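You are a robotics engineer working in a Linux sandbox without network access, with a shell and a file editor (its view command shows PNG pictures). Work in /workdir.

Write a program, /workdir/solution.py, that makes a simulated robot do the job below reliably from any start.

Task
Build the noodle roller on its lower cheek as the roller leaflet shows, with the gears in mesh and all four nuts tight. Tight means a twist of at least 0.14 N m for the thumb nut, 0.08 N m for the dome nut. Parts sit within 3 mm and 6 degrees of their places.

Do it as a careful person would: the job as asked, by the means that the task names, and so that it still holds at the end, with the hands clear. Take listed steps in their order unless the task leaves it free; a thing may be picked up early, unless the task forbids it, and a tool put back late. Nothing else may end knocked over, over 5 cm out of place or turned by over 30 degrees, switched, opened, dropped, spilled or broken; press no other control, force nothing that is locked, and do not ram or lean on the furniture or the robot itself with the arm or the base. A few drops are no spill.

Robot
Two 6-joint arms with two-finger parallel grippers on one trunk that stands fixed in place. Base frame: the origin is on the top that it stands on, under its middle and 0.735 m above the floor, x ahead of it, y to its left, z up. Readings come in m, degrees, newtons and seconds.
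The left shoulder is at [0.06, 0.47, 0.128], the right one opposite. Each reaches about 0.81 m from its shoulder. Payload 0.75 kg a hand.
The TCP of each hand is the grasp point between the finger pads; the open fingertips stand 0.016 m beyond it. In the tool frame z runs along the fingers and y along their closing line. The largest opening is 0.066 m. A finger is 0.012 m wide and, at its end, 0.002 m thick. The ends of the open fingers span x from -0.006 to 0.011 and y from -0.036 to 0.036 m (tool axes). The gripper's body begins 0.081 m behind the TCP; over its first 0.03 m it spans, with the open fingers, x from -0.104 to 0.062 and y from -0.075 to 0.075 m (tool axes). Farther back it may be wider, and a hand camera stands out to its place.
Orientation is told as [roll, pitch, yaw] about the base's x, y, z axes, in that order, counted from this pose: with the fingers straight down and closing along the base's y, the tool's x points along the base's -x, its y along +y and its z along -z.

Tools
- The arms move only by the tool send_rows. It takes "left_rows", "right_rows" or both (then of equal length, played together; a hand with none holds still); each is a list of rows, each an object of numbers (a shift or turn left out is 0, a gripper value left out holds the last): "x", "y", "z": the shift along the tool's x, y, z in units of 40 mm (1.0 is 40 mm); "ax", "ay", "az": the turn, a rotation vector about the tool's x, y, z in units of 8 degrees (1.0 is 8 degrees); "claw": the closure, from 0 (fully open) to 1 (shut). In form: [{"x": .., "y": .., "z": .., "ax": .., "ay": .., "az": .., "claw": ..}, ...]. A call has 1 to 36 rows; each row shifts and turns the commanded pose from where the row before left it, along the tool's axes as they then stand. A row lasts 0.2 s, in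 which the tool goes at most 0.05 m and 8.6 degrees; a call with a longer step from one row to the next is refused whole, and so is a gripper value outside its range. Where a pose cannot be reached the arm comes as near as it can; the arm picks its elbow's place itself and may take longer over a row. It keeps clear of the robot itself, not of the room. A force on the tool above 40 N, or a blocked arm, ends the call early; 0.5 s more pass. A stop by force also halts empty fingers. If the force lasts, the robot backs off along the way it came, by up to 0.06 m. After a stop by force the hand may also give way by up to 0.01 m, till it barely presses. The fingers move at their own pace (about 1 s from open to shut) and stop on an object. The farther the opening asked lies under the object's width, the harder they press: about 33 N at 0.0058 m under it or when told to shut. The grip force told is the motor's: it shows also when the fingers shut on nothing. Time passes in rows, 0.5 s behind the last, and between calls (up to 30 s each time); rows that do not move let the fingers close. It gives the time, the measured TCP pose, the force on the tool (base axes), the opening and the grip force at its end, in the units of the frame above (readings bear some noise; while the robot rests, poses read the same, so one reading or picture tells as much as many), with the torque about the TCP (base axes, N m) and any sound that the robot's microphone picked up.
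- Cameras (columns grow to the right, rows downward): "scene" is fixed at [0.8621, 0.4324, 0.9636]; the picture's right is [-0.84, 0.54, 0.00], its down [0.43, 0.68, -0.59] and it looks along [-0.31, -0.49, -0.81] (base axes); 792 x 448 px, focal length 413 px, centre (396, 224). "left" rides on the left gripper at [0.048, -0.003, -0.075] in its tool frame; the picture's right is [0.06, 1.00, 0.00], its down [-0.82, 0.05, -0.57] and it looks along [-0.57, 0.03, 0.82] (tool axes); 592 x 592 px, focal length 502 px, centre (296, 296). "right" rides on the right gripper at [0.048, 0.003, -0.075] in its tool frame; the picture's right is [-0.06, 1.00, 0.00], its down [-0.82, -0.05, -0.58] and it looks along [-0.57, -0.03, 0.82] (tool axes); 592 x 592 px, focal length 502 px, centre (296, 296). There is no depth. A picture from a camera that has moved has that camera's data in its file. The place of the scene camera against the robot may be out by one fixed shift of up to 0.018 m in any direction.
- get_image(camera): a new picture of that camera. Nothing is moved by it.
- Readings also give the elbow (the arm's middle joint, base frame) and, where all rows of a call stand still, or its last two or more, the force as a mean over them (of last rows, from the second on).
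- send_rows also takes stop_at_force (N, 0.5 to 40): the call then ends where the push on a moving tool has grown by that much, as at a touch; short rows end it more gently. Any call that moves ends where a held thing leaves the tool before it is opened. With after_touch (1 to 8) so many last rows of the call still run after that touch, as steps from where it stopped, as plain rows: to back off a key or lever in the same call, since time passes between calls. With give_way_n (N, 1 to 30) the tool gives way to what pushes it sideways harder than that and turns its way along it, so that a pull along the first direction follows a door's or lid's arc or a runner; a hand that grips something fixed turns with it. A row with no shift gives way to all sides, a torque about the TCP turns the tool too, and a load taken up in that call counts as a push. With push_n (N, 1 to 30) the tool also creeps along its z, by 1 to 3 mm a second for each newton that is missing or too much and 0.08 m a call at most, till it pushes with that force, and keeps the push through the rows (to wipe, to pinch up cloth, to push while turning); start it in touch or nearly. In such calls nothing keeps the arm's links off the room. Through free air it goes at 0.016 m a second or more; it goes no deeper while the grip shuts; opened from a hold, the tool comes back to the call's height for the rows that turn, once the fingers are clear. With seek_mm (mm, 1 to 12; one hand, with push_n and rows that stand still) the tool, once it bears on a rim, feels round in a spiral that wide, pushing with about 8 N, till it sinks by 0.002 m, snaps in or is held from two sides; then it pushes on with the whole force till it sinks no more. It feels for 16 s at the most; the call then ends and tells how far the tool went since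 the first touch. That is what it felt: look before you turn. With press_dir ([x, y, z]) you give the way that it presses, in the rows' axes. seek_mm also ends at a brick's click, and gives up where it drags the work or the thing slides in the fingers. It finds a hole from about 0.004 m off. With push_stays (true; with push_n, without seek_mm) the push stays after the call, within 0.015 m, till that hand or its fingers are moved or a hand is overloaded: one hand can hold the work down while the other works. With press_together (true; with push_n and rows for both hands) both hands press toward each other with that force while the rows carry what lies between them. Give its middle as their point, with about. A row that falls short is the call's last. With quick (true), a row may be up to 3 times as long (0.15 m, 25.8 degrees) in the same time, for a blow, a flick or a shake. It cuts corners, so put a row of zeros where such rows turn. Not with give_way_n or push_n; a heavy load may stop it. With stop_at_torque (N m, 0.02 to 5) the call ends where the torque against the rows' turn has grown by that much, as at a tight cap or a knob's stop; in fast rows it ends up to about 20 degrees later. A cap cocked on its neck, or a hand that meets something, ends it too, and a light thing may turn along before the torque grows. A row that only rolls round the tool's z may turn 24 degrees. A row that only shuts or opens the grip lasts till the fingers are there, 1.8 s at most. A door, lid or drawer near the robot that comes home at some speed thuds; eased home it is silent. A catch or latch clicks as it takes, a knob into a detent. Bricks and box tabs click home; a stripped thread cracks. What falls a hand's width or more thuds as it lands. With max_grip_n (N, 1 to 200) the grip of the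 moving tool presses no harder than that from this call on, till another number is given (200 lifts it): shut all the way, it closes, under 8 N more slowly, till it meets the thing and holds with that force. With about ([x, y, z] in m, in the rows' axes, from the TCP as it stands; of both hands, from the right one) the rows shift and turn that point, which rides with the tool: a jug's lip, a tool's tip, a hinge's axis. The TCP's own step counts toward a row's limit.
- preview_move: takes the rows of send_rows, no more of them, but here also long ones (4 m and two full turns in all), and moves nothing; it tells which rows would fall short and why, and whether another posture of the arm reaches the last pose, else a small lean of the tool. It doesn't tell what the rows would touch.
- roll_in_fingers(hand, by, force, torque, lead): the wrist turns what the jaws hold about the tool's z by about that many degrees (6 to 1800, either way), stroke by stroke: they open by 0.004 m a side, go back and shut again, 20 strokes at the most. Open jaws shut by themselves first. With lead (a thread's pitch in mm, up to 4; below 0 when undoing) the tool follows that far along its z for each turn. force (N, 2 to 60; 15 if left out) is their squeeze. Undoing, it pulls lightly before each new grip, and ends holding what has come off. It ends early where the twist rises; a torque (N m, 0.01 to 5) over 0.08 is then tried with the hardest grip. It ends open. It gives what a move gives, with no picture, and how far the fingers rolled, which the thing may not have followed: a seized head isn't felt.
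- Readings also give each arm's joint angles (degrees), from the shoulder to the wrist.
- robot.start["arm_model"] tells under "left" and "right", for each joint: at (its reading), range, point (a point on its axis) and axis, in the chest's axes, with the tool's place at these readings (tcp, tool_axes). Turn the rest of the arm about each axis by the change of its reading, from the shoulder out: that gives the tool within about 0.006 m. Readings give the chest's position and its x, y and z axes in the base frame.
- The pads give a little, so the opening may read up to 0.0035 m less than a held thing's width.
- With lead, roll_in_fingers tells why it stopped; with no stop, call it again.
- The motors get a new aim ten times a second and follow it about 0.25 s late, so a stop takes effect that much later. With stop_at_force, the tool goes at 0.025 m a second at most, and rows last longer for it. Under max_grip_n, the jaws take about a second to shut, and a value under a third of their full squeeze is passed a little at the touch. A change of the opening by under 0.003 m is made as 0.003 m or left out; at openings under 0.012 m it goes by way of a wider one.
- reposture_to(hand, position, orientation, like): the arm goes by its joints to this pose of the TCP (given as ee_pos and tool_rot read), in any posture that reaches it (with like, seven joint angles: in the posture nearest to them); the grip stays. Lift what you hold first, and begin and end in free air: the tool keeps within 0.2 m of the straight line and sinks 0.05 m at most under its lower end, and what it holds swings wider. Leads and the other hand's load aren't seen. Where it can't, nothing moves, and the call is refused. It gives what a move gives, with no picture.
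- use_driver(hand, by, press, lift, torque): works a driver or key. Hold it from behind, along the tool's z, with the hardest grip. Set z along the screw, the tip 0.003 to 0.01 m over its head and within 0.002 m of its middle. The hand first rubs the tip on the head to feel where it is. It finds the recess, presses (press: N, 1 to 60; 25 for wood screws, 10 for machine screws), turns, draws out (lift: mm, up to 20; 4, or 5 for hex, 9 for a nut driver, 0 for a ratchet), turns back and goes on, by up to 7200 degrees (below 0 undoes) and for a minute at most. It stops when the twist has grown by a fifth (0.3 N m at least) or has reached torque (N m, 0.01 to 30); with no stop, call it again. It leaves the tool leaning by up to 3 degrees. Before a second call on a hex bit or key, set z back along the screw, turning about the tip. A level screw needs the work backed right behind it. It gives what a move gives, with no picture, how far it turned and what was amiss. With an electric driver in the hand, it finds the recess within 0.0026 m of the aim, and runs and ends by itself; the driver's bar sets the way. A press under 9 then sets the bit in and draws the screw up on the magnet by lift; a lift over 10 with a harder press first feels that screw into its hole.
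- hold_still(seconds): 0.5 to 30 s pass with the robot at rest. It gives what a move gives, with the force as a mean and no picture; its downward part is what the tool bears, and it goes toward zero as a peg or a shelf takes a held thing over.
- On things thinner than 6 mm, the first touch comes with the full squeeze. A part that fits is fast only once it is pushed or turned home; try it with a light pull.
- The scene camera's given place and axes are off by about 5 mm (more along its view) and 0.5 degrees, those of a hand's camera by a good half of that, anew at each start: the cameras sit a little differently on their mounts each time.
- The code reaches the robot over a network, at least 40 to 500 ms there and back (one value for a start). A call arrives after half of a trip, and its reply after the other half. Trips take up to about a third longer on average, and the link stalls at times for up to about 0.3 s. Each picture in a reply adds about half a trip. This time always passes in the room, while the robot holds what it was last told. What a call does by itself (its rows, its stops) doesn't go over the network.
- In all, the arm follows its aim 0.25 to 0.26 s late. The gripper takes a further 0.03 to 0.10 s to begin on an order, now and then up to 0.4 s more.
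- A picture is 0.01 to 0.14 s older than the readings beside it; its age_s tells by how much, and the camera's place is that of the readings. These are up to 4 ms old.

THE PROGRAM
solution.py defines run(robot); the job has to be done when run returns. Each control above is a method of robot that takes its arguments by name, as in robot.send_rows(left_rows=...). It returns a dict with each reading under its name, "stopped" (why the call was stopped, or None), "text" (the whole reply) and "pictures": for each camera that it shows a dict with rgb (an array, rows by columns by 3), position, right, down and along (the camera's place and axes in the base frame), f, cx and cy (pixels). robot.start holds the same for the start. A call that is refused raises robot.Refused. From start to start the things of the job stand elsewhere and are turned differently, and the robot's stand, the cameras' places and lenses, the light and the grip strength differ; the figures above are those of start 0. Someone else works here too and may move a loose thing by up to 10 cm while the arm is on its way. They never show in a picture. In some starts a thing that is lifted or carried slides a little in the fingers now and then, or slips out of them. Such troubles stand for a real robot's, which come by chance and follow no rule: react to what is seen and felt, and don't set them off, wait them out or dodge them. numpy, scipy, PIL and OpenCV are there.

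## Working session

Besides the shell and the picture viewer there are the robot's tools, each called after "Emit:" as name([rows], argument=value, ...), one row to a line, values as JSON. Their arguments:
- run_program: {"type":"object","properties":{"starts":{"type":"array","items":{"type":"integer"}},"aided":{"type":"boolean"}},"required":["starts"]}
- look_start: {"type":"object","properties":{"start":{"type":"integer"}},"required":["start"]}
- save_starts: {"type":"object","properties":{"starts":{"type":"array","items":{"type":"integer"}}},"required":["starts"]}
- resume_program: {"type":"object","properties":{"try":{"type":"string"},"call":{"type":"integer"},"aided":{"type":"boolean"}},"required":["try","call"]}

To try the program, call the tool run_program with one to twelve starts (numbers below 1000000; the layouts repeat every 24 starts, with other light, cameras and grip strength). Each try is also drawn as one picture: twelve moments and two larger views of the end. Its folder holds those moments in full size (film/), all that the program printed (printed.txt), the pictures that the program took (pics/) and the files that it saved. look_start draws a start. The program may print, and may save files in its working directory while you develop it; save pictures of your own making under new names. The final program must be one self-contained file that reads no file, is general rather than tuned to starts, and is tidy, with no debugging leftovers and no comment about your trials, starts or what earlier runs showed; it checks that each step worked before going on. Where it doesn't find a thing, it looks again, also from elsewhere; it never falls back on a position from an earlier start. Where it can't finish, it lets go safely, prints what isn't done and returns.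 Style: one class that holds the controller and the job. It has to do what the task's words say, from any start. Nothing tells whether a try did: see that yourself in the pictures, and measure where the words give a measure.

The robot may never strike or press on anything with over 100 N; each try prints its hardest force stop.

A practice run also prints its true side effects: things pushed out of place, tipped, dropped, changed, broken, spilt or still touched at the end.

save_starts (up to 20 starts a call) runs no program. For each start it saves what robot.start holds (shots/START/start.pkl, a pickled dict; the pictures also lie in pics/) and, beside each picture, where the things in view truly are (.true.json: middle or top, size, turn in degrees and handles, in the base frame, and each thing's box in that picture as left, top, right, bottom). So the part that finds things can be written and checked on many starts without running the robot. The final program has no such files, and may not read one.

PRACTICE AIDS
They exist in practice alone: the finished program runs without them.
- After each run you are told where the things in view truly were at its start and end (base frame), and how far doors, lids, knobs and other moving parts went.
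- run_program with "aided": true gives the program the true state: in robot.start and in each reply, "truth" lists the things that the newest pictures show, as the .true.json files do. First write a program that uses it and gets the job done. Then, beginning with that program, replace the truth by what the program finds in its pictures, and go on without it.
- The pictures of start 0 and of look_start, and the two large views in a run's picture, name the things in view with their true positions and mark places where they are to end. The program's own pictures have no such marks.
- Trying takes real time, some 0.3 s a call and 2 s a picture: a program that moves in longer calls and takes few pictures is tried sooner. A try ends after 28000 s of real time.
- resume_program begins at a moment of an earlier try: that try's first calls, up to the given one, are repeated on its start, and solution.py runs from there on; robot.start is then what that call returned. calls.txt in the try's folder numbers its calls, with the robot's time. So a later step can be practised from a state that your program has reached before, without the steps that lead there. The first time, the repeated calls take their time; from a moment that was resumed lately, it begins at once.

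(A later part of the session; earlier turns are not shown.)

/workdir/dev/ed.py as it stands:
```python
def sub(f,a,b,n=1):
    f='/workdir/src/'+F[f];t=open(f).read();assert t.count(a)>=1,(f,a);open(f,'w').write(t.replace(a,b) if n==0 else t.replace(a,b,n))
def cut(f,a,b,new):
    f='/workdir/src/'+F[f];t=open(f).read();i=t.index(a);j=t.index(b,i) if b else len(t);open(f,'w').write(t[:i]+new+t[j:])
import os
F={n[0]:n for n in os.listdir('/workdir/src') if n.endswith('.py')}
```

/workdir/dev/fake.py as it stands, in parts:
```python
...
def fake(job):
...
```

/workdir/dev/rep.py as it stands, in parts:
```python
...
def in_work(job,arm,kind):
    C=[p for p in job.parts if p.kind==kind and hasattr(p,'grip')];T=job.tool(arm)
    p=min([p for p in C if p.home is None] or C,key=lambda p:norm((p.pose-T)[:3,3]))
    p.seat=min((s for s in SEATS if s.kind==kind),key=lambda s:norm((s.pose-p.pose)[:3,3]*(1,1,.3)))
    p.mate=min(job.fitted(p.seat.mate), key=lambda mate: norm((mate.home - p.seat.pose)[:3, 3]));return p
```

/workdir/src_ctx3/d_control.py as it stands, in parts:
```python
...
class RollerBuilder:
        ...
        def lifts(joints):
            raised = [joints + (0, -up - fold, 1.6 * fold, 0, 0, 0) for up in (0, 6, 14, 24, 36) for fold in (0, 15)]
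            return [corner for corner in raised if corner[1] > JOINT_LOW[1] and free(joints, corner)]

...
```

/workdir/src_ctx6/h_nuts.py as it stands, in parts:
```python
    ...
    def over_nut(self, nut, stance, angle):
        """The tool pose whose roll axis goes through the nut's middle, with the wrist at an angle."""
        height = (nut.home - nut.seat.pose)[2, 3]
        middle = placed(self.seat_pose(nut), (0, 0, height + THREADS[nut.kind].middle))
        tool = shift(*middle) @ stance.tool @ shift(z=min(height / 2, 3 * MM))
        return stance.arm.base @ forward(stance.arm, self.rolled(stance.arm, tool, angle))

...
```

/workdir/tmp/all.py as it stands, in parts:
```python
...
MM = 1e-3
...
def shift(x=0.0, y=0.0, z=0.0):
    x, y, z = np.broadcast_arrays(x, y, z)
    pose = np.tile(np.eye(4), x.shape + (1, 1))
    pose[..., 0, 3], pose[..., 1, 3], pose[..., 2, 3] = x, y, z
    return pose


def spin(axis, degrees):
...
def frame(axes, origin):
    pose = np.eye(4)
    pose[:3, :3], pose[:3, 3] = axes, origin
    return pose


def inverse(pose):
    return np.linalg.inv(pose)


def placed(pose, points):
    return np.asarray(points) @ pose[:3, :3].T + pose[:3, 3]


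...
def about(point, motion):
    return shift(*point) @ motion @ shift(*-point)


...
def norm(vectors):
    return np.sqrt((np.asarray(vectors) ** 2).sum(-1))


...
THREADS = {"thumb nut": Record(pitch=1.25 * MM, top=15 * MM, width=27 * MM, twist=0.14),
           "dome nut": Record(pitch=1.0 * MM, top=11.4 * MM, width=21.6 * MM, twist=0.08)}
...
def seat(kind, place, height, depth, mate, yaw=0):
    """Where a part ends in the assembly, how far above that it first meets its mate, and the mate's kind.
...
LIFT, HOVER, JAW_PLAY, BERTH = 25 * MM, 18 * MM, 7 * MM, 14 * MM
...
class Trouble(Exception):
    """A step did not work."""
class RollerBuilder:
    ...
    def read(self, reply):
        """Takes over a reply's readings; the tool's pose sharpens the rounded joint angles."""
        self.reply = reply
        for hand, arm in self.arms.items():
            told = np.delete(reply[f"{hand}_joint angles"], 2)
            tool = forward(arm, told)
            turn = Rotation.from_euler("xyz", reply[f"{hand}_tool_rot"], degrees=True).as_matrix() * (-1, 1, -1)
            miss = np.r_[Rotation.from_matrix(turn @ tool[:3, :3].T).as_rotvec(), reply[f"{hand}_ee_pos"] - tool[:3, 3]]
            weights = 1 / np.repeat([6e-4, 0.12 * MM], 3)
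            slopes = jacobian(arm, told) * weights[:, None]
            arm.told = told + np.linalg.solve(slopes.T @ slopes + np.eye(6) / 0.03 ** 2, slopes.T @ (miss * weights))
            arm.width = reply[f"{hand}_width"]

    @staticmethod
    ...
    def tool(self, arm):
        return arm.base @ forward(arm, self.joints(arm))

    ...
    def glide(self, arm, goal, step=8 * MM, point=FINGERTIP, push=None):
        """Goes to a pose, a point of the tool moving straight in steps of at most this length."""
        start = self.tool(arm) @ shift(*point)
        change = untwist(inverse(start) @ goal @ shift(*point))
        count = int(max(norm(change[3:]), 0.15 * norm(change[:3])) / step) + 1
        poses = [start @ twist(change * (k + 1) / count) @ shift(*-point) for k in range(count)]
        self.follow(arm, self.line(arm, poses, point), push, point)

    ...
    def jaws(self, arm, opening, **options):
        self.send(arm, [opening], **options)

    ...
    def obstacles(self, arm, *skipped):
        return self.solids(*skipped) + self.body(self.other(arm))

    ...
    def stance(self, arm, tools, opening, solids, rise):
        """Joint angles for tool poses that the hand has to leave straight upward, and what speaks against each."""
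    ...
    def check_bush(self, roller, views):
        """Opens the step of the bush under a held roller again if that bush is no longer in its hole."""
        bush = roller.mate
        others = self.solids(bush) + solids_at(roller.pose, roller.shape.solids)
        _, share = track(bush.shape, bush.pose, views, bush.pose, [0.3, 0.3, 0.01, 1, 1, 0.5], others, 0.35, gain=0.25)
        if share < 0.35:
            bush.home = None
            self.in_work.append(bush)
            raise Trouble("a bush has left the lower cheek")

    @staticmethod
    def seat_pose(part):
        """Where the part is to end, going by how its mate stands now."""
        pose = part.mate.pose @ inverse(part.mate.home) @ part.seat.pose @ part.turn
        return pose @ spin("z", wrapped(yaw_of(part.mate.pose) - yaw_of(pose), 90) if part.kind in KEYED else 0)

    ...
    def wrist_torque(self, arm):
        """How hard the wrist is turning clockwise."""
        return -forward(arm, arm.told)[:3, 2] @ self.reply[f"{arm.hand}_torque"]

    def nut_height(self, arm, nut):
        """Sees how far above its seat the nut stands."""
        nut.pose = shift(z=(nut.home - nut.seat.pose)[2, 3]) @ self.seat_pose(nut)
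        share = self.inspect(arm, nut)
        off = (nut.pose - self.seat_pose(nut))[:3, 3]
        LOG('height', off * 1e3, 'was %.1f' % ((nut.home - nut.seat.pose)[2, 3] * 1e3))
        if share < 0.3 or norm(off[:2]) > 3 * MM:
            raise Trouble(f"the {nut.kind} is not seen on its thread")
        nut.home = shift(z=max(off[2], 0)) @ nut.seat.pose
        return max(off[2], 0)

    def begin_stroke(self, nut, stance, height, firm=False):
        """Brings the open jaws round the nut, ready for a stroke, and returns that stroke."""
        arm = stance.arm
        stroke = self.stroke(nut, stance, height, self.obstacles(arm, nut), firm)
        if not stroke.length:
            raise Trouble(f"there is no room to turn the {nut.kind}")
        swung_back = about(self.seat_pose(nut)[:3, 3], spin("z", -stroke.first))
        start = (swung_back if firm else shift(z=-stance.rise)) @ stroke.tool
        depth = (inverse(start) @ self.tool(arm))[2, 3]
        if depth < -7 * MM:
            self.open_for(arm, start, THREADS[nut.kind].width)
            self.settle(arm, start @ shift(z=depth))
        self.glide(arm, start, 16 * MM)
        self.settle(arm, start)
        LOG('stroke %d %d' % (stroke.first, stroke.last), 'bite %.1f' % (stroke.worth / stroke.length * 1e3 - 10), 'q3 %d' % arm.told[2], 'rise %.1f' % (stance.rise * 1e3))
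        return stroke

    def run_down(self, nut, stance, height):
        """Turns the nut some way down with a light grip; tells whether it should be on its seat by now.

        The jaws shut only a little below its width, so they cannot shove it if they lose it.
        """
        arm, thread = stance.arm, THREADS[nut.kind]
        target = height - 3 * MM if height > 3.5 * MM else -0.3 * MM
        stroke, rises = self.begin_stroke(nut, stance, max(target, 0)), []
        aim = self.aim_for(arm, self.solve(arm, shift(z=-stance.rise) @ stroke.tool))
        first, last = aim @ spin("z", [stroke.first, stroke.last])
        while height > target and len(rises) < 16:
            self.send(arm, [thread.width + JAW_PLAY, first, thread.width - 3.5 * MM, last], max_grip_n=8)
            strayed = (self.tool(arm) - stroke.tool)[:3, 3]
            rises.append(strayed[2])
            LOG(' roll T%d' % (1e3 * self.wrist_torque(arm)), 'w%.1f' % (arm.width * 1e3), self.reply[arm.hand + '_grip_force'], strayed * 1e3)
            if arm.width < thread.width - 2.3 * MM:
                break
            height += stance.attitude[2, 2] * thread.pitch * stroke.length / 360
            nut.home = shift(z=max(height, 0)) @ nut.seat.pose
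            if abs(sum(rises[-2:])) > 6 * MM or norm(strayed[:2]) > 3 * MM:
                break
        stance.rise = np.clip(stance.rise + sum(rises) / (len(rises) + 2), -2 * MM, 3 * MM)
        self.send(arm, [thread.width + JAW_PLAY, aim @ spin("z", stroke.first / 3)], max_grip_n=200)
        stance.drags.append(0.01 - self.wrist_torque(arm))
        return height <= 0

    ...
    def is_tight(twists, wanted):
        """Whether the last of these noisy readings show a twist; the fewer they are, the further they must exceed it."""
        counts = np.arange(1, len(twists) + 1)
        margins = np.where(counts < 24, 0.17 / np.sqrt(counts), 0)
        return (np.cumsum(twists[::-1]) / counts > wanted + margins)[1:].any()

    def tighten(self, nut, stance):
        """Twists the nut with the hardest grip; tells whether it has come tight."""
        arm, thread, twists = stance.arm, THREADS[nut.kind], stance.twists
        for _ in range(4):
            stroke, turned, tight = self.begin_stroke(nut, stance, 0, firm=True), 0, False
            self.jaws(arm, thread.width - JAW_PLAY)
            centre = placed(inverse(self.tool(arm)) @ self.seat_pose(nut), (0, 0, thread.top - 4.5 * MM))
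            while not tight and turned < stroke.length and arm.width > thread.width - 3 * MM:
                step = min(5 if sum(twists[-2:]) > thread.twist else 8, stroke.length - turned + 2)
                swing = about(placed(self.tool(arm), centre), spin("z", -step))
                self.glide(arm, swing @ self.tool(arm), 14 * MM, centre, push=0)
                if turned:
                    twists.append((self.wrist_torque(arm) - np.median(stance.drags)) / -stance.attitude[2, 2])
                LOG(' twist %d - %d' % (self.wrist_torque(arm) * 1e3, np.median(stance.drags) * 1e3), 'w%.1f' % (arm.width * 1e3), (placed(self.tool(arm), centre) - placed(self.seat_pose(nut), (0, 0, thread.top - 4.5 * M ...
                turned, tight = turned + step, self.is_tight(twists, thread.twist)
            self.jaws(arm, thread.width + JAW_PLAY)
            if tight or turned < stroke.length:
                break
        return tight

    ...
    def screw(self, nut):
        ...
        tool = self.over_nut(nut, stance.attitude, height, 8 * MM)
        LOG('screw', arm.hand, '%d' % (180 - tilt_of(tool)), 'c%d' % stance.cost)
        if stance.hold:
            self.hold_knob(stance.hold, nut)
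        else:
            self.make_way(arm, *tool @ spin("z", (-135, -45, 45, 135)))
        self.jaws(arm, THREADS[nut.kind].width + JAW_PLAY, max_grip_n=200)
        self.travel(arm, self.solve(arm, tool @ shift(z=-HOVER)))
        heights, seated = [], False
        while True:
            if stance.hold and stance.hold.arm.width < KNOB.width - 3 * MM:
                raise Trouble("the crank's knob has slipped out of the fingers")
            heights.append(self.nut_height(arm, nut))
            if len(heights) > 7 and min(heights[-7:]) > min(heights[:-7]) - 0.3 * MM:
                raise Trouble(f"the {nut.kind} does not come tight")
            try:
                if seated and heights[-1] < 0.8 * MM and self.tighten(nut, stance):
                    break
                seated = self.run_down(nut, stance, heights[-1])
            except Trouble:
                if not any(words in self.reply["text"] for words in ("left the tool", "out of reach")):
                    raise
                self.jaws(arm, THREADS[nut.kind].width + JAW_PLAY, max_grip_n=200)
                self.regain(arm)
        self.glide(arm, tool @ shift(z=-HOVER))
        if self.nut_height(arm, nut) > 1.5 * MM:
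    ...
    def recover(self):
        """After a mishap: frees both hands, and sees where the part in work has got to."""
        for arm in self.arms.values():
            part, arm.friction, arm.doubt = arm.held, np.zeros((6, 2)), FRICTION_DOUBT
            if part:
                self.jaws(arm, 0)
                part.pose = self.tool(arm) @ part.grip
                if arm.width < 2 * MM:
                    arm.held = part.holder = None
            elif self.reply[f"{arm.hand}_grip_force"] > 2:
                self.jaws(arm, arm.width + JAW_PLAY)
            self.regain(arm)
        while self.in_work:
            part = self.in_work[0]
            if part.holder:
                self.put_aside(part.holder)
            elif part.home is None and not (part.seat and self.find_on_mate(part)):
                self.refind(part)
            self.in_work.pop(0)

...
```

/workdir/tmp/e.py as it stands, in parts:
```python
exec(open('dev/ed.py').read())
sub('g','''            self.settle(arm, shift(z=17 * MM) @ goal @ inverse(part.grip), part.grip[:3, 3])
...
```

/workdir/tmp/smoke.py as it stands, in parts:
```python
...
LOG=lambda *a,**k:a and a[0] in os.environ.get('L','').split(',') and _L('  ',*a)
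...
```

```bash
cd /workdir && cat > tmp/e13.py <<'E'
exec(open('dev/ed.py').read())
sub('g','''        if share < 0.35:
            bush.home = None
            self.in_work.append(bush)
            raise Trouble("a bush has left the lower cheek")
''','''        if share < 0.35:
            raise self.lost(bush)

    def lost(self, part):
        """Opens the step of a part again that seems to have left the assembly, and has the part looked for."""
        part.home = None
        self.in_work.append(part)
        return Trouble(f"the {part.kind} has left the assembly")
''')
sub('g','"""Opens the step of the bush under a held roller again if that bush is no longer in its hole."""','"""Makes sure that the bush under a held roller is still in its hole."""')
sub('h','''        if share < 0.3 or norm(off[:2]) > 3 * MM:
            raise Trouble(f"the {nut.kind} is not seen on its thread")
''','''        if share < 0.3 or norm(off[:2]) > 3 * MM or off[2] < -6 * MM:
            raise self.lost(nut) if height > THREAD_START else Trouble(f"the {nut.kind} is not seen on its thread")
''')
sub('h','''        nut.pose = shift(z=(nut.home - nut.seat.pose)[2, 3]) @ self.seat_pose(nut)
''','''        height = (nut.home - nut.seat.pose)[2, 3]
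        nut.pose = shift(z=height) @ self.seat_pose(nut)
''')
sub('h','''    def run_down(self, nut, stance, height):''','''    def nut_centre(self, arm, nut, height=0):
        """The middle of the nut's gripped band, in the tool's frame."""
        return placed(inverse(self.tool(arm)) @ self.seat_pose(nut), (0, 0, height + THREADS[nut.kind].top - 4.5 * MM))

    def swing(self, arm, centre, angle, push=0):
        """Swings the hand clockwise round the upright through a point of the tool."""
        self.glide(arm, about(placed(self.tool(arm), centre), spin("z", -angle)) @ self.tool(arm), 14 * MM, centre, push)

    def start_thread(self, nut, stance, height):
        """Gives the nut its first quarter turn, upright and lightly pressed down, so that it neither cocks nor lifts."""
        arm, thread, turned = stance.arm, THREADS[nut.kind], 0
        while turned < 80:
            stroke = self.begin_stroke(nut, stance, height + 2 * MM, firm=True)
            self.jaws(arm, thread.width - 3.5 * MM, max_grip_n=8)
            centre = self.nut_centre(arm, nut, height)
            for _ in range(3):
                self.swing(arm, centre, stroke.length / 3, push=2)
                LOG(' start T%d' % (1e3 * self.wrist_torque(arm)), 'w%.1f' % (arm.width * 1e3), self.reply[arm.hand + '_grip_force'], (placed(self.tool(arm), centre) - placed(self.seat_pose(nut), (0, 0, height + thread.top - 4.5 * MM))) * 1e3)
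            self.jaws(arm, thread.width + JAW_PLAY, max_grip_n=200)
            turned += stroke.length

    def run_down(self, nut, stance, height):''')
sub('h','target = height - 3 * MM if height > 3.5 * MM else -0.3 * MM','target = height - 3 * MM if height > THREAD_START else -0.3 * MM')
sub('h','''            strayed = (self.tool(arm) - stroke.tool)[:3, 3]
            rises.append(strayed[2])
''','''            strayed = (self.tool(arm) - stroke.tool)[:3, 3]
            if arm.squeeze < 1 and not rises:
                raise self.lost(nut)
            rises.append(strayed[2])
''')
sub('h','''            if arm.width < thread.width - 2.3 * MM:
''','''            if arm.squeeze < 1 or arm.width < thread.width - 2.3 * MM:
''')
sub('h','''            centre = placed(inverse(self.tool(arm)) @ self.seat_pose(nut), (0, 0, thread.top - 4.5 * MM))
''','''            centre = self.nut_centre(arm, nut)
''')
sub('h','''                swing = about(placed(self.tool(arm), centre), spin("z", -step))
                self.glide(arm, swing @ self.tool(arm), 14 * MM, centre, push=0)
''','''                self.swing(arm, centre, step)
''')
sub('h','counts < 24','counts < 48')
sub('d','''            arm.width = reply[f"{hand}_width"]
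''','''            arm.width, arm.squeeze = reply[f"{hand}_width"], reply[f"{hand}_grip_force"]
''')
sub('i','''self.reply[f"{arm.hand}_grip_force"] > 2''','arm.squeeze > 2')
sub('b','''BITES = ''','''THREAD_START = 3.5 * MM
BITES = ''')
sub('h','heights, seated = [], False','heights, started, seated = [], False, False')
sub('h','''            try:
                if seated and''','''            try:
                if not started and heights[-1] > THREAD_START:
                    self.start_thread(nut, stance, heights[-1])
                started = True
                if seated and''')
E
python3 tmp/e13.py; grep -n "def swing\|swing()" src/*.py; cat tmp/smoke.py | head -90; python3 -c "
from PIL import Image
import glob
f=sorted(glob.glob('runs/026_start87/film/*'))[-1];print(f);im=Image.open(f);print(im.size);im.convert('RGB').resize((im.width*2,im.height*2),Image.LANCZOS).save('tmp/a.jpg',quality=90)"
```

```text
src/h_nuts.py:41:    def swing(self, arm, centre, angle, push=0):
src/h_nuts.py:133:        def swing():
src/h_nuts.py:140:            angle, motion = swing()
src/h_nuts.py:149:            angle, motion = swing()
# whole job offline with a fake arm and no vision
exec(open('/workdir/dev/fake.py').read())
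MISHAPS=0;CHECK=lambda *a:0
_L=LOG
LOG=lambda *a,**k:a and a[0] in os.environ.get('L','').split(',') and _L('  ',*a)
def upto(s):
    job=layout(s)
    for st in SEATS[:int(os.environ['DOME'])]:
        p=next((p for p in job.parts if p.kind==st.kind and p.home is None),None)
        if p is None: job.add(st.kind,st.pose);p=job.parts[-1]
        p.seat,p.turn,p.tight=st,np.eye(4),True;p.mate=min(job.fitted(st.mate), key=lambda mate: norm((mate.home - st.pose)[:3, 3]));p.pose=p.home=st.pose
    return job
for s in map(int,sys.argv[1:]):
    job=layout(s) if 'DOME' not in os.environ else upto(s);fake(job);t=time.time();job.robot.Refused=KeyError;job.reply=dict(job.reply)
    job.snapshot=lambda a:Record();job.refit=lambda p,pose,*a:(pose,.8);job.synchronise=lambda a:0
    def inspect(arm,p):
        if p.holder: p.pose=job.tool(arm)@p.grip
        else: p.pose=shift(z=(.005 if p.home is None else (p.home-p.seat.pose)[2,3])*(p.kind in THREADS))@job.seat_pose(p)
        for m in job.fitted(): m.pose=m.home
        return .8
    job.inspect=inspect
    job.wrist_torque=lambda a:.4 if 'tighten' in [f.name for f in traceback.extract_stack()] else .09
    def sb(turn): raise Trouble('search')
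    job.search_bench=sb
    try:
        job.build()
        job.withdraw();r=[bool(np.abs(job.joints(a)-PARKED)[:3].max()<6) for a in job.arms.values()]
    except Exception as e: r=([s.kind for s in job.open_seats()[:1]],repr(e),[f'{f.name}:{f.lineno}' for f in traceback.extract_tb(e.__traceback__)])
    print(s,r,'calls',job.n,'sim %.0fs cpu %.0fs'%(job.rows*.2,time.time()-t),flush=True)
runs/026_start87/film/11_2675s.png
(640, 400)
```

View /workdir/tmp/a.jpg

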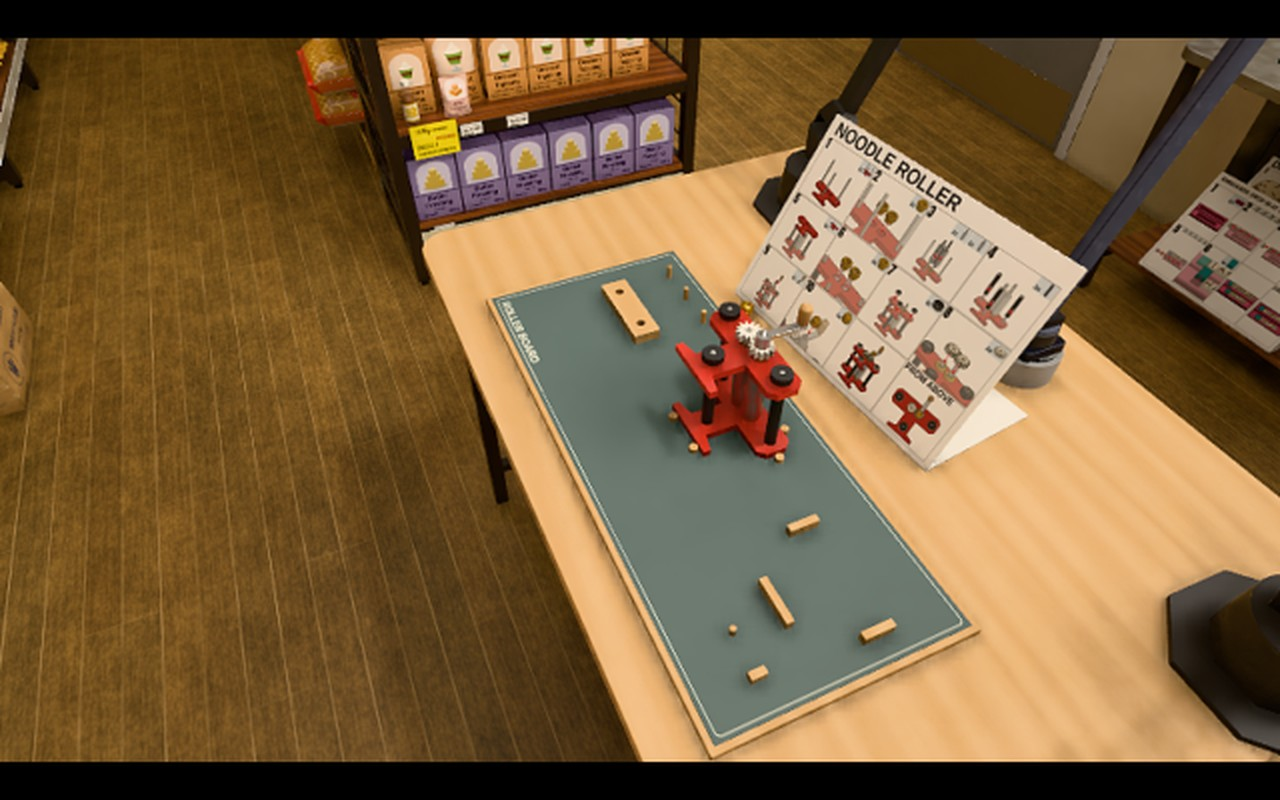

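```bash
cd /workdir && cat dev/fake.py; cat tmp/smoke2.py; cat dev/lib.py | head -70
```

```text
exec(open('/workdir/dev/lib.py').read())
import traceback
rng=np.random.default_rng(0)
def fake(job):
    job.n=job.rows=0
    for a in job.arms.values(): a.tb=rng.uniform(.75,1.3,6);a.b0=rng.normal(0,[.08,.2,.2,.07,.1,.07]);a.told=PARKED.copy();a.in_step=True;a.friction=np.zeros((6,2));a.doubt=FRICTION_DOUBT;a.aim=forward(a,a.told)
    def send(arm,aims,**k):
        job.n+=1;job.last_moved=arm;job.rows+=4
        for A in aims:
            if np.isscalar(A):
                job.rows+=5;fn=[f.name for f in traceback.extract_stack()]
                arm.width=(max(A,THREADS[job.open_seats()[0].kind].width-.001) if 'run_down' in fn or 'tighten' in fn else A) or (.016 if k.get('max_grip_n')==12 else job.in_work[0].site.width);continue
            job.rows+=len(job.rows_to(arm,A))
            N=twist(np.r_[rng.normal(0,np.radians(.1),3),rng.normal(0,.0003,3)])
            m=joint_margin(backward(arm,A))
            if m<-4: print('   margin %.1f'%m,[s.kind for s in job.open_seats()[:1]],[f.name for f in traceback.extract_stack()[-5:-1]],backward(arm,A))
            c=backward(arm,A@N);g=jacobian(arm,c,(0,0,-.1))[5];c=c-LEAD-LEAD_PER_LEVER*g-arm.b0;b=arm.tb*(DEAD_BAND-BAND_PER_LEVER*g);arm.told=np.clip(arm.told,c-b,c+b)
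    job.send=send
# whole job offline with a fake arm and no vision
exec(open('/workdir/dev/fake.py').read())
MISHAPS=0;CHECK=lambda *a:0
_L=LOG
LOG=lambda *a,**k:a and a[0] in os.environ.get('L','').split(',') and _L('  ',*a)
def upto(s):
    job=layout(s)
    for st in SEATS[:int(os.environ['DOME'])]:
        p=next((p for p in job.parts if p.kind==st.kind and p.home is None),None)
        if p is None: job.add(st.kind,st.pose);p=job.parts[-1]
        p.seat,p.turn,p.tight=st,np.eye(4),True;p.mate=min(job.fitted(st.mate), key=lambda mate: norm((mate.home - st.pose)[:3, 3]));p.pose=p.home=st.pose
    return job
for s in map(int,sys.argv[1:]):
    job=layout(s) if 'DOME' not in os.environ else upto(s);fake(job);t=time.time();job.robot.Refused=KeyError;job.reply=dict(job.reply)
    job.snapshot=lambda a:Record();job.refit=lambda p,pose,*a:(pose,.8);job.synchronise=lambda a:0
    def inspect(arm,p):
        if p.holder: p.pose=job.tool(arm)@p.grip
        else: p.pose=shift(z=(.005 if p.home is None else (p.home-p.seat.pose)[2,3])*(p.kind in THREADS))@job.seat_pose(p)
        for m in job.fitted(): m.pose=m.home
        return .8
    job.inspect=inspect
    job.wrist_torque=lambda a:.4 if 'tighten' in [f.name for f in traceback.extract_stack()] else .09
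    def sb(turn): raise Trouble('search')
    job.search_bench=sb
    MISHAPS=3;h0=job.hover;once=set()
    def hover(arm,*a):
        h0(arm,*a)
        if arm.held.kind not in once: once.add(arm.held.kind);raise Trouble("test "+arm.held.kind)
    job.hover=hover;job.refind=lambda p:0
    try:
        job.build()
        job.withdraw();r=[bool(np.abs(job.joints(a)-PARKED)[:3].max()<6) for a in job.arms.values()]
    except Exception as e: r=([s.kind for s in job.open_seats()[:1]],repr(e),[f'{f.name}:{f.lineno}' for f in traceback.extract_tb(e.__traceback__)])
    print(s,r,'calls',job.n,'sim %.0fs cpu %.0fs'%(job.rows*.2,time.time()-t),flush=True)
import glob,pickle,json,sys,time,os
_t=''.join(open(_f).read() for _f in sorted(glob.glob('/workdir/src/*.py')));open('/workdir/tmp/all.py','w').write(_t);exec(compile(_t,'/workdir/tmp/all.py','exec'))
np.set_printoptions(linewidth=200,suppress=True,precision=2)
def dots(im,px,col=(255,0,0),sc=1,o=(0,0),r=10):
    for u in px: cv2.circle(im,tuple((((u-o+.5)*sc-.5)*16).astype(int).tolist()),r,col,-1,16,4)
def mont(ims,cols,out='/workdir/tmp/a.jpg'):
    H=max(i.shape[0] for i in ims);W=max(i.shape[1] for i in ims);g=np.zeros((-(-len(ims)//cols)*H,cols*W,3),np.uint8)
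    for k,i in enumerate(ims): g[k//cols*H:k//cols*H+i.shape[0],k%cols*W:k%cols*W+i.shape[1]]=i
    cv2.imwrite(out,g)
def label(im,t,y=12): cv2.putText(im,t,(2,y),0,.4,(0,0,0),3);cv2.putText(im,t,(2,y),0,.4,(0,255,255),1);return im
def truth(s):
    th=json.load(open(f'/workdir/shots/{s%24}/pics/000_scene.true.json'))['things'];T={t['name']:t for t in th}
    uc=np.array(T['upper cheek']['centre']);d=uc-T['short roller']['centre'];B=spin('z',heading(d)-heading(np.array([-3.5,555])));o=uc-placed(B,[.061,.2645,0])
    return shift(o[0],o[1])@B,th
def loadview(n):
    n=n.rsplit('.',1)[0] if n.endswith(('.pk','.jpg')) else n
    v=Record(**pickle.load(open(n+'.pk','rb')));v.rgb=cv2.imread(n+'.jpg')[...,::-1].copy();v.free=cv2.imdecode(v.free,0);v.name=n;v.movers=[];v.blockers=getattr(v,"blockers",[]);return v
def calls(run):
    f=open(run+'/calls.pk','rb');L=[]
    while True:
        try: L.append(pickle.load(f))
        except Exception: return L
def bgr(v): return v.rgb[...,::-1].copy()
def overlay(v,items,im=None,col=(255,0,0),sc=1,o=(0,0),r=9):
    im=bgr(v) if im is None else im
    for e,p in items: dots(im,outline_in(v,SHAPES[e].edges if isinstance(e,str) else e,p).pixels,col,sc,o,r)
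    return im
def LOG(*a,quiet=None):
    if a: print(*a)
import traceback
def WHY(): return sys.exc_info()[1] if isinstance(sys.exc_info()[1], Trouble) else 'Error '+traceback.format_exc()
CHECK=lambda *a:0
def DIFF(pivot, a, b): return untwist(inverse(pivot) @ a @ inverse(b) @ pivot) * np.repeat([57.3, 1e3], 3)
def offline(run,relocate=True,upto=None):
    L=calls(run);st=dict(L[0][2]);s=int(run.rsplit('start',1)[1])
    V=[loadview(f) for f in sorted(glob.glob(run+'/v/*.pk'))[:upto]]
    st['pictures']={h:dict(right=[1,0,0],down=[0,1,0],along=[0,0,1],position=[0,0,0]) for h in HANDS}
    job=RollerBuilder(Record(start=st));job.base=V[0].base;job.fixtures+=V[0].fixtures;job.truth=st.get('truth');job.leaflet=V[0].fixtures[0]
    for k,p in KIT_PLACES: job.add(k,shift(*np.array(p)*MM))
    for v in V:
        a=job.arms[v.arm.hand];v.saved=v.arm
        for k in('offsets','base','mount','first_mount'):
            if hasattr(v.arm,k): setattr(a,k,getattr(v.arm,k))
        v.arm=a
    job.views=V
    for v in V: v.pose=v.arm.base@forward(v.arm,v.told+v.arm.offsets)@v.arm.mount
    if relocate:
        if '/009_' in run or '/010_' in run:
            S=pickle.load(open(f'/workdir/shots/{s}/start.pkl','rb'));j0=RollerBuilder(Record(start=S))
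            for h,a in job.arms.items():
                ms=np.array([locate_mount(v,j0.arms[h].mount) for v in V[:28] if v.arm is a]);a.first_mount=np.median(ms,0);a.mdev=norm(ms[:,:3,3]-a.first_mount[:3,3])*1e3
            for v in V: job.sight(v,1.5)
            for a in job.arms.values(): job.calibrate(a)
        for v in V: job.sight(v,.5)
        for a in job.arms.values(): job.calibrate(a);a.misfit=norm(job.misfit[:-12].reshape(-1,6))
    return job

def cached(run):
    f=run+'/cache.pk'
    if not os.path.exists(f):
        job=offline(run);pickle.dump(({h:{k:getattr(a,k) for k in('offsets','base','mount','first_mount')} for h,a in job.arms.items()},[v.pose for v in job.views]),open(f,'wb'));return job
    job=offline(run,False);A,P=pickle.load(open(f,'rb'))
    for h in A: vars(job.arms[h]).update(A[h])
    for v,p in zip(job.views,P): v.pose=p
    return job
def trueK(job,th=None):
    T=[t for t in job.truth if t['name'] in('upper cheek','short roller','long roller')];P=np.array([t['centre'][:2] for t in T])
    Q=np.array([{'u':(61,265),'s':(60,-290),'l':(60,-210)}[t['name'][0]] for t in T])*MM
    p,q=(P-P.mean(0))@[1,1j],(Q-Q.mean(0))@[1,1j]
    return shift(*Q.mean(0))@spin('z',np.angle((q*p.conj()).sum(),deg=True))@shift(*-P.mean(0))
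```

```bash
cd /workdir && export OMP_NUM_THREADS=1 && python3 - <<'E'
t=open('dev/fake.py').read()
t=t.replace("if 'run_down' in fn or 'tighten' in fn else A) or (.016 if k.get('max_grip_n')==12 else job.in_work[0].site.width);continue","if {'run_down','tighten','start_thread'}&set(fn) else A) or (.016 if k.get('max_grip_n')==12 else job.in_work[0].site.width);arm.squeeze=8*(arm.width>A);continue")
t=t.replace("a.in_step=True;","a.in_step=True;a.squeeze=0;")
open('dev/fake.py','w').write(t)
E
ls lay | tr '\n' ' '; (DOME=10 L=TROUBLE,stroke,screw," start" timeout 550 python3 tmp/smoke.py 1 18 > tmp/o1.txt 2>&1 &  DOME=10 L=TROUBLE,stroke,screw timeout 550 python3 tmp/smoke.py 15 3 > tmp/o2.txt 2>&1; wait); head -40 tmp/o1.txt tmp/o2.txt | cut -c1-200
```

```text
0.pk 1.pk 10.pk 11.pk 12.pk 13.pk 14.pk 15.pk 16.pk 17.pk 18.pk 19.pk 2.pk 20.pk 21.pk 22.pk 23.pk 3.pk 4.pk 5.pk 6.pk 7.pk 8.pk 9.pk ==> tmp/o1.txt <==
   screw right 35 c72
   screw left 15 c29
   margin -6.2 ['thumb nut'] ['begin_stroke', 'settle', 'glide', 'follow'] [47.98 49.42 20.77 -6.71 94.23 26.76]
   margin -5.6 ['thumb nut'] ['start_thread', 'begin_stroke', 'glide', 'follow'] [47.42 50.3  21.43 -6.44 93.28 27.01]
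   screw right 10 c23
   screw right 26 c47
1 [True, True] calls 493 sim 1180s cpu 126s
   screw right 10 c23
   screw left 10 c24
   screw right 0 c12
   screw right 10 c27
   margin -4.0 ['dome nut'] ['begin_stroke', 'settle', 'glide', 'follow'] [ 45.68  45.01  23.    10.13 105.38 -63.79]
   margin -4.0 ['dome nut'] ['begin_stroke', 'settle', 'glide', 'follow'] [ 45.68  45.03  23.    10.22 105.39 -66.74]
   margin -4.0 ['dome nut'] ['begin_stroke', 'settle', 'glide', 'follow'] [ 45.68  45.16  23.    10.27 106.08 -69.75]
   margin -5.5 ['dome nut'] ['begin_stroke', 'settle', 'glide', 'follow'] [ 45.81  45.96  21.53  10.7  107.41 -72.  ]
   margin -5.5 ['dome nut'] ['begin_stroke', 'settle', 'glide', 'follow'] [ 45.81  45.98  21.45  10.71 107.4  -72.01]
   margin -5.8 ['dome nut'] ['begin_stroke', 'settle', 'glide', 'follow'] [ 45.81  46.12  21.21  10.73 107.54 -71.99]
   margin -5.4 ['dome nut'] ['begin_stroke', 'settle', 'glide', 'follow'] [ 45.81  45.9   21.64  10.72 107.32 -72.02]
   margin -6.2 ['dome nut'] ['begin_stroke', 'settle', 'glide', 'follow'] [ 45.81  46.31  20.84  10.77 107.75 -71.93]
   margin -7.5 ['dome nut'] ['begin_stroke', 'settle', 'glide', 'follow'] [ 45.81  46.96  19.53  10.81 108.42 -71.79]
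   margin -8.6 ['dome nut'] ['begin_stroke', 'settle', 'glide', 'follow'] [ 45.81  47.54  18.39  10.85 108.98 -71.66]
   margin -8.6 ['dome nut'] ['begin_stroke', 'settle', 'glide', 'follow'] [ 45.81  47.53  18.44  10.85 108.97 -71.66]
18 [True, True] calls 408 sim 980s cpu 161s

==> tmp/o2.txt <==
   screw right 11 c27
   screw left 10 c23
   screw right 0 c12
   screw right 10 c29
15 [True, True] calls 363 sim 889s cpu 36s
   screw right 21 c39
   margin -5.6 ['thumb nut'] ['begin_stroke', 'settle', 'glide', 'follow'] [ 39.16  49.84  21.38  16.99  95.82 122.27]
   screw left 10 c23
   screw right 0 c12
   screw left 25 c61
3 [True, True] calls 430 sim 1040s cpu 148s
```

```bash
cd /workdir && export OMP_NUM_THREADS=1 && cat > tmp/e13b.py <<'E'
exec(open('dev/ed.py').read())
cut('h','    def start_thread(','    def run_down(','''    def start_thread(self, nut, stance, height):
        """Gives the nut its first quarter turn, upright and lightly pressed down, so that it neither cocks nor lifts.

        The hand leans a little further for this, which bends the elbow and so steadies it.
        """
        arm, thread = stance.arm, THREADS[nut.kind]
        steady = Record(arm=arm, attitude=stance.attitude @ spin("y", np.clip(60 * stance.attitude[2, 0], -7, 7)), rise=0)
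        length = self.stroke(nut, steady, height + MM, self.obstacles(arm, nut), firm=True).length
        self.begin_stroke(nut, stance, height + MM)
        self.jaws(arm, thread.width + JAW_PLAY)
        for _ in range(min(4, round(96 / length)) if length else 0):
            stroke = self.begin_stroke(nut, steady, height + MM, firm=True)
            self.jaws(arm, thread.width - 3.5 * MM, max_grip_n=8)
            centre = self.nut_centre(arm, nut, height)
            for angle in [stroke.length / 3] * 3:
                self.swing(arm, centre, angle, push=2)
                LOG(' start', 'T%d' % (1e3 * self.wrist_torque(arm)), 'w%.1f' % (arm.width * 1e3), arm.squeeze, (placed(self.tool(arm), centre) - placed(self.seat_pose(nut), (0, 0, height + thread.top - 4.5 * MM))) * 1e3)
            self.jaws(arm, thread.width + JAW_PLAY, max_grip_n=200)

''')
sub('h','heights, started, seated = [], False, False','heights, seated = [], False')
sub('h','''                if not started and heights[-1] > THREAD_START:
                    self.start_thread(nut, stance, heights[-1])
                started = True
''','''                if len(heights) == 1 and heights[0] > THREAD_START:
                    self.start_thread(nut, stance, heights[0])
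''')
sub('h',"LOG('stroke %d %d' % (stroke.first, stroke.last), ","LOG('stroke', '%d %d' % (stroke.first, stroke.last), ")
E
python3 tmp/e13b.py; (DOME=10 L=TROUBLE,stroke,screw," start" timeout 550 python3 tmp/smoke.py 1 18 > tmp/o1.txt 2>&1 &  DOME=10 L=TROUBLE,stroke,screw timeout 550 python3 tmp/smoke.py 15 3 0 > tmp/o2.txt 2>&1; wait); grep -E -A3 'screw' tmp/o2.txt | grep -v '^--' | cut -c1-200 | head -60;  grep -hE 'margin|calls' tmp/o1.txt tmp/o2.txt | cut -c1-200| head -20; grep -A9 screw tmp/o1.txt | head -50
```

```text
   screw right 11 c27
   stroke -47 47 bite 13.0 q3 35 rise 1.0
   stroke -24 24 bite 13.0 q3 37 rise 0.0
   stroke -24 24 bite 13.0 q3 37 rise 0.0
   screw left 10 c23
   stroke -47 47 bite 13.0 q3 36 rise 1.0
   stroke -24 24 bite 13.0 q3 50 rise 0.0
   stroke -24 24 bite 13.0 q3 49 rise 0.0
   screw right 0 c12
   stroke -47 47 bite 13.0 q3 61 rise 1.0
   stroke -24 24 bite 13.0 q3 61 rise 0.0
   stroke -24 24 bite 13.0 q3 61 rise 0.0
   screw right 10 c29
   stroke -47 47 bite 13.0 q3 42 rise 1.0
   stroke -24 24 bite 13.0 q3 45 rise 0.0
   stroke -24 24 bite 13.0 q3 45 rise 0.0
   screw right 21 c39
   stroke -47 41 bite 13.0 q3 34 rise 1.0
   stroke -15 24 bite 13.0 q3 29 rise 0.0
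   stroke -15 24 bite 13.0 q3 28 rise 0.0
   screw left 10 c23
   stroke -47 47 bite 13.0 q3 37 rise 1.0
   stroke -24 24 bite 13.0 q3 50 rise 0.0
   stroke -24 24 bite 13.0 q3 51 rise 0.0
   screw right 0 c12
   stroke -47 47 bite 13.0 q3 55 rise 1.0
   stroke -24 24 bite 13.0 q3 54 rise 0.0
   stroke -24 24 bite 13.0 q3 54 rise 0.0
   screw left 25 c61
   stroke -41 41 bite 10.0 q3 31 rise 1.0
   stroke -24 18 bite 10.0 q3 56 rise 0.0
   stroke -24 18 bite 10.0 q3 55 rise 0.0
   screw right 25 c51
   stroke -35 23 bite 13.0 q3 33 rise 1.0
   stroke -18 21 bite 13.0 q3 32 rise 0.0
   stroke -18 21 bite 13.0 q3 32 rise 0.0
   screw left 21 c48
   stroke -47 47 bite 10.0 q3 32 rise 1.0
   stroke -24 24 bite 13.0 q3 45 rise 0.0
   stroke -24 24 bite 13.0 q3 44 rise 0.0
   screw right 9 c22
   stroke -47 47 bite 13.0 q3 55 rise 1.0
   stroke -24 24 bite 13.0 q3 64 rise 0.0
   stroke -24 24 bite 13.0 q3 64 rise 0.0
   screw right 27 c63
   stroke -41 41 bite 10.0 q3 35 rise 1.0
   stroke -12 24 bite 13.0 q3 31 rise 0.0
   stroke -12 24 bite 13.0 q3 31 rise 0.0
1 [True, True] calls 463 sim 1130s cpu 139s
18 [True, True] calls 423 sim 1001s cpu 186s
15 [True, True] calls 363 sim 883s cpu 40s
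3 [True, True] calls 402 sim 996s cpu 163s
0 [True, True] calls 418 sim 1053s cpu 81s
   screw right 35 c72
   stroke -23 23 bite 13.0 q3 33 rise 1.0
   stroke -15 24 bite 13.0 q3 28 rise 0.0
    start T90 w26.0 8 [-0.04 -1.66 -0.38]
    start T90 w26.0 8 [-0.25 -3.31 -0.96]
    start T90 w26.0 8 [-0.81 -5.63 -1.72]
   stroke -15 24 bite 13.0 q3 29 rise 0.0
    start T90 w26.0 8 [-0.31 -1.64 -0.81]
    start T90 w26.0 8 [-0.33 -3.06 -2.03]
    start T90 w26.0 8 [-0.83 -4.51 -3.08]
--
   screw left 15 c29
   stroke -47 47 bite 13.0 q3 34 rise 1.0
   stroke -24 24 bite 13.0 q3 46 rise 0.0
    start T90 w26.0 8 [-1.97  0.7  -5.94]
    start T90 w26.0 8 [-2.73  0.33 -6.11]
    start T90 w26.0 8 [ -3.34   0.47 -10.35]
   stroke -24 24 bite 13.0 q3 46 rise 0.0
    start T90 w26.0 8 [-0.91  0.03 -4.67]
    start T90 w26.0 8 [-1.1  -0.05 -5.29]
    start T90 w26.0 8 [-1.57  0.3  -9.66]
--
   screw right 10 c23
   stroke -47 47 bite 13.0 q3 38 rise 1.0
   stroke -24 24 bite 13.0 q3 50 rise 0.0
    start T90 w26.0 8 [-0.77 -1.04 -3.39]
    start T90 w26.0 8 [-0.74 -1.64 -3.58]
    start T90 w26.0 8 [-1.09 -2.8  -7.42]
   stroke -24 24 bite 13.0 q3 51 rise 0.0
    start T90 w26.0 8 [-0.4  -0.5  -3.09]
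    start T90 w26.0 8 [-0.37 -1.65 -3.34]
    start T90 w26.0 8 [-0.39 -2.01 -6.94]
--
   screw right 26 c47
   stroke -41 41 bite 10.0 q3 30 rise 1.0
   stroke -24 24 bite 10.0 q3 31 rise 0.0
    start T90 w20.6 8 [ 0.35 -0.95 -5.04]
    start T90 w20.6 8 [  0.03  -1.59 -10.3 ]
    start T90 w20.6 8 [  0.15  -1.42 -10.76]
   stroke -24 24 bite 10.0 q3 31 rise 0.0
    start T90 w20.6 8 [ 0.24 -0.87 -4.88]
    start T90 w20.6 8 [ 0.29 -1.66 -9.72]
    start T90 w20.6 8 [  0.73  -2.65 -13.99]
--
   screw right 10 c23
   stroke -47 47 bite 13.0 q3 36 rise 1.0
   stroke -24 24 bite 13.0 q3 49 rise 0.0
    start T90 w26.0 8 [-0.25 -0.01 -3.87]
    start T90 w26.0 8 [-0.56  0.6  -3.84]
    start T90 w26.0 8 [-1.32  0.42 -7.89]
```

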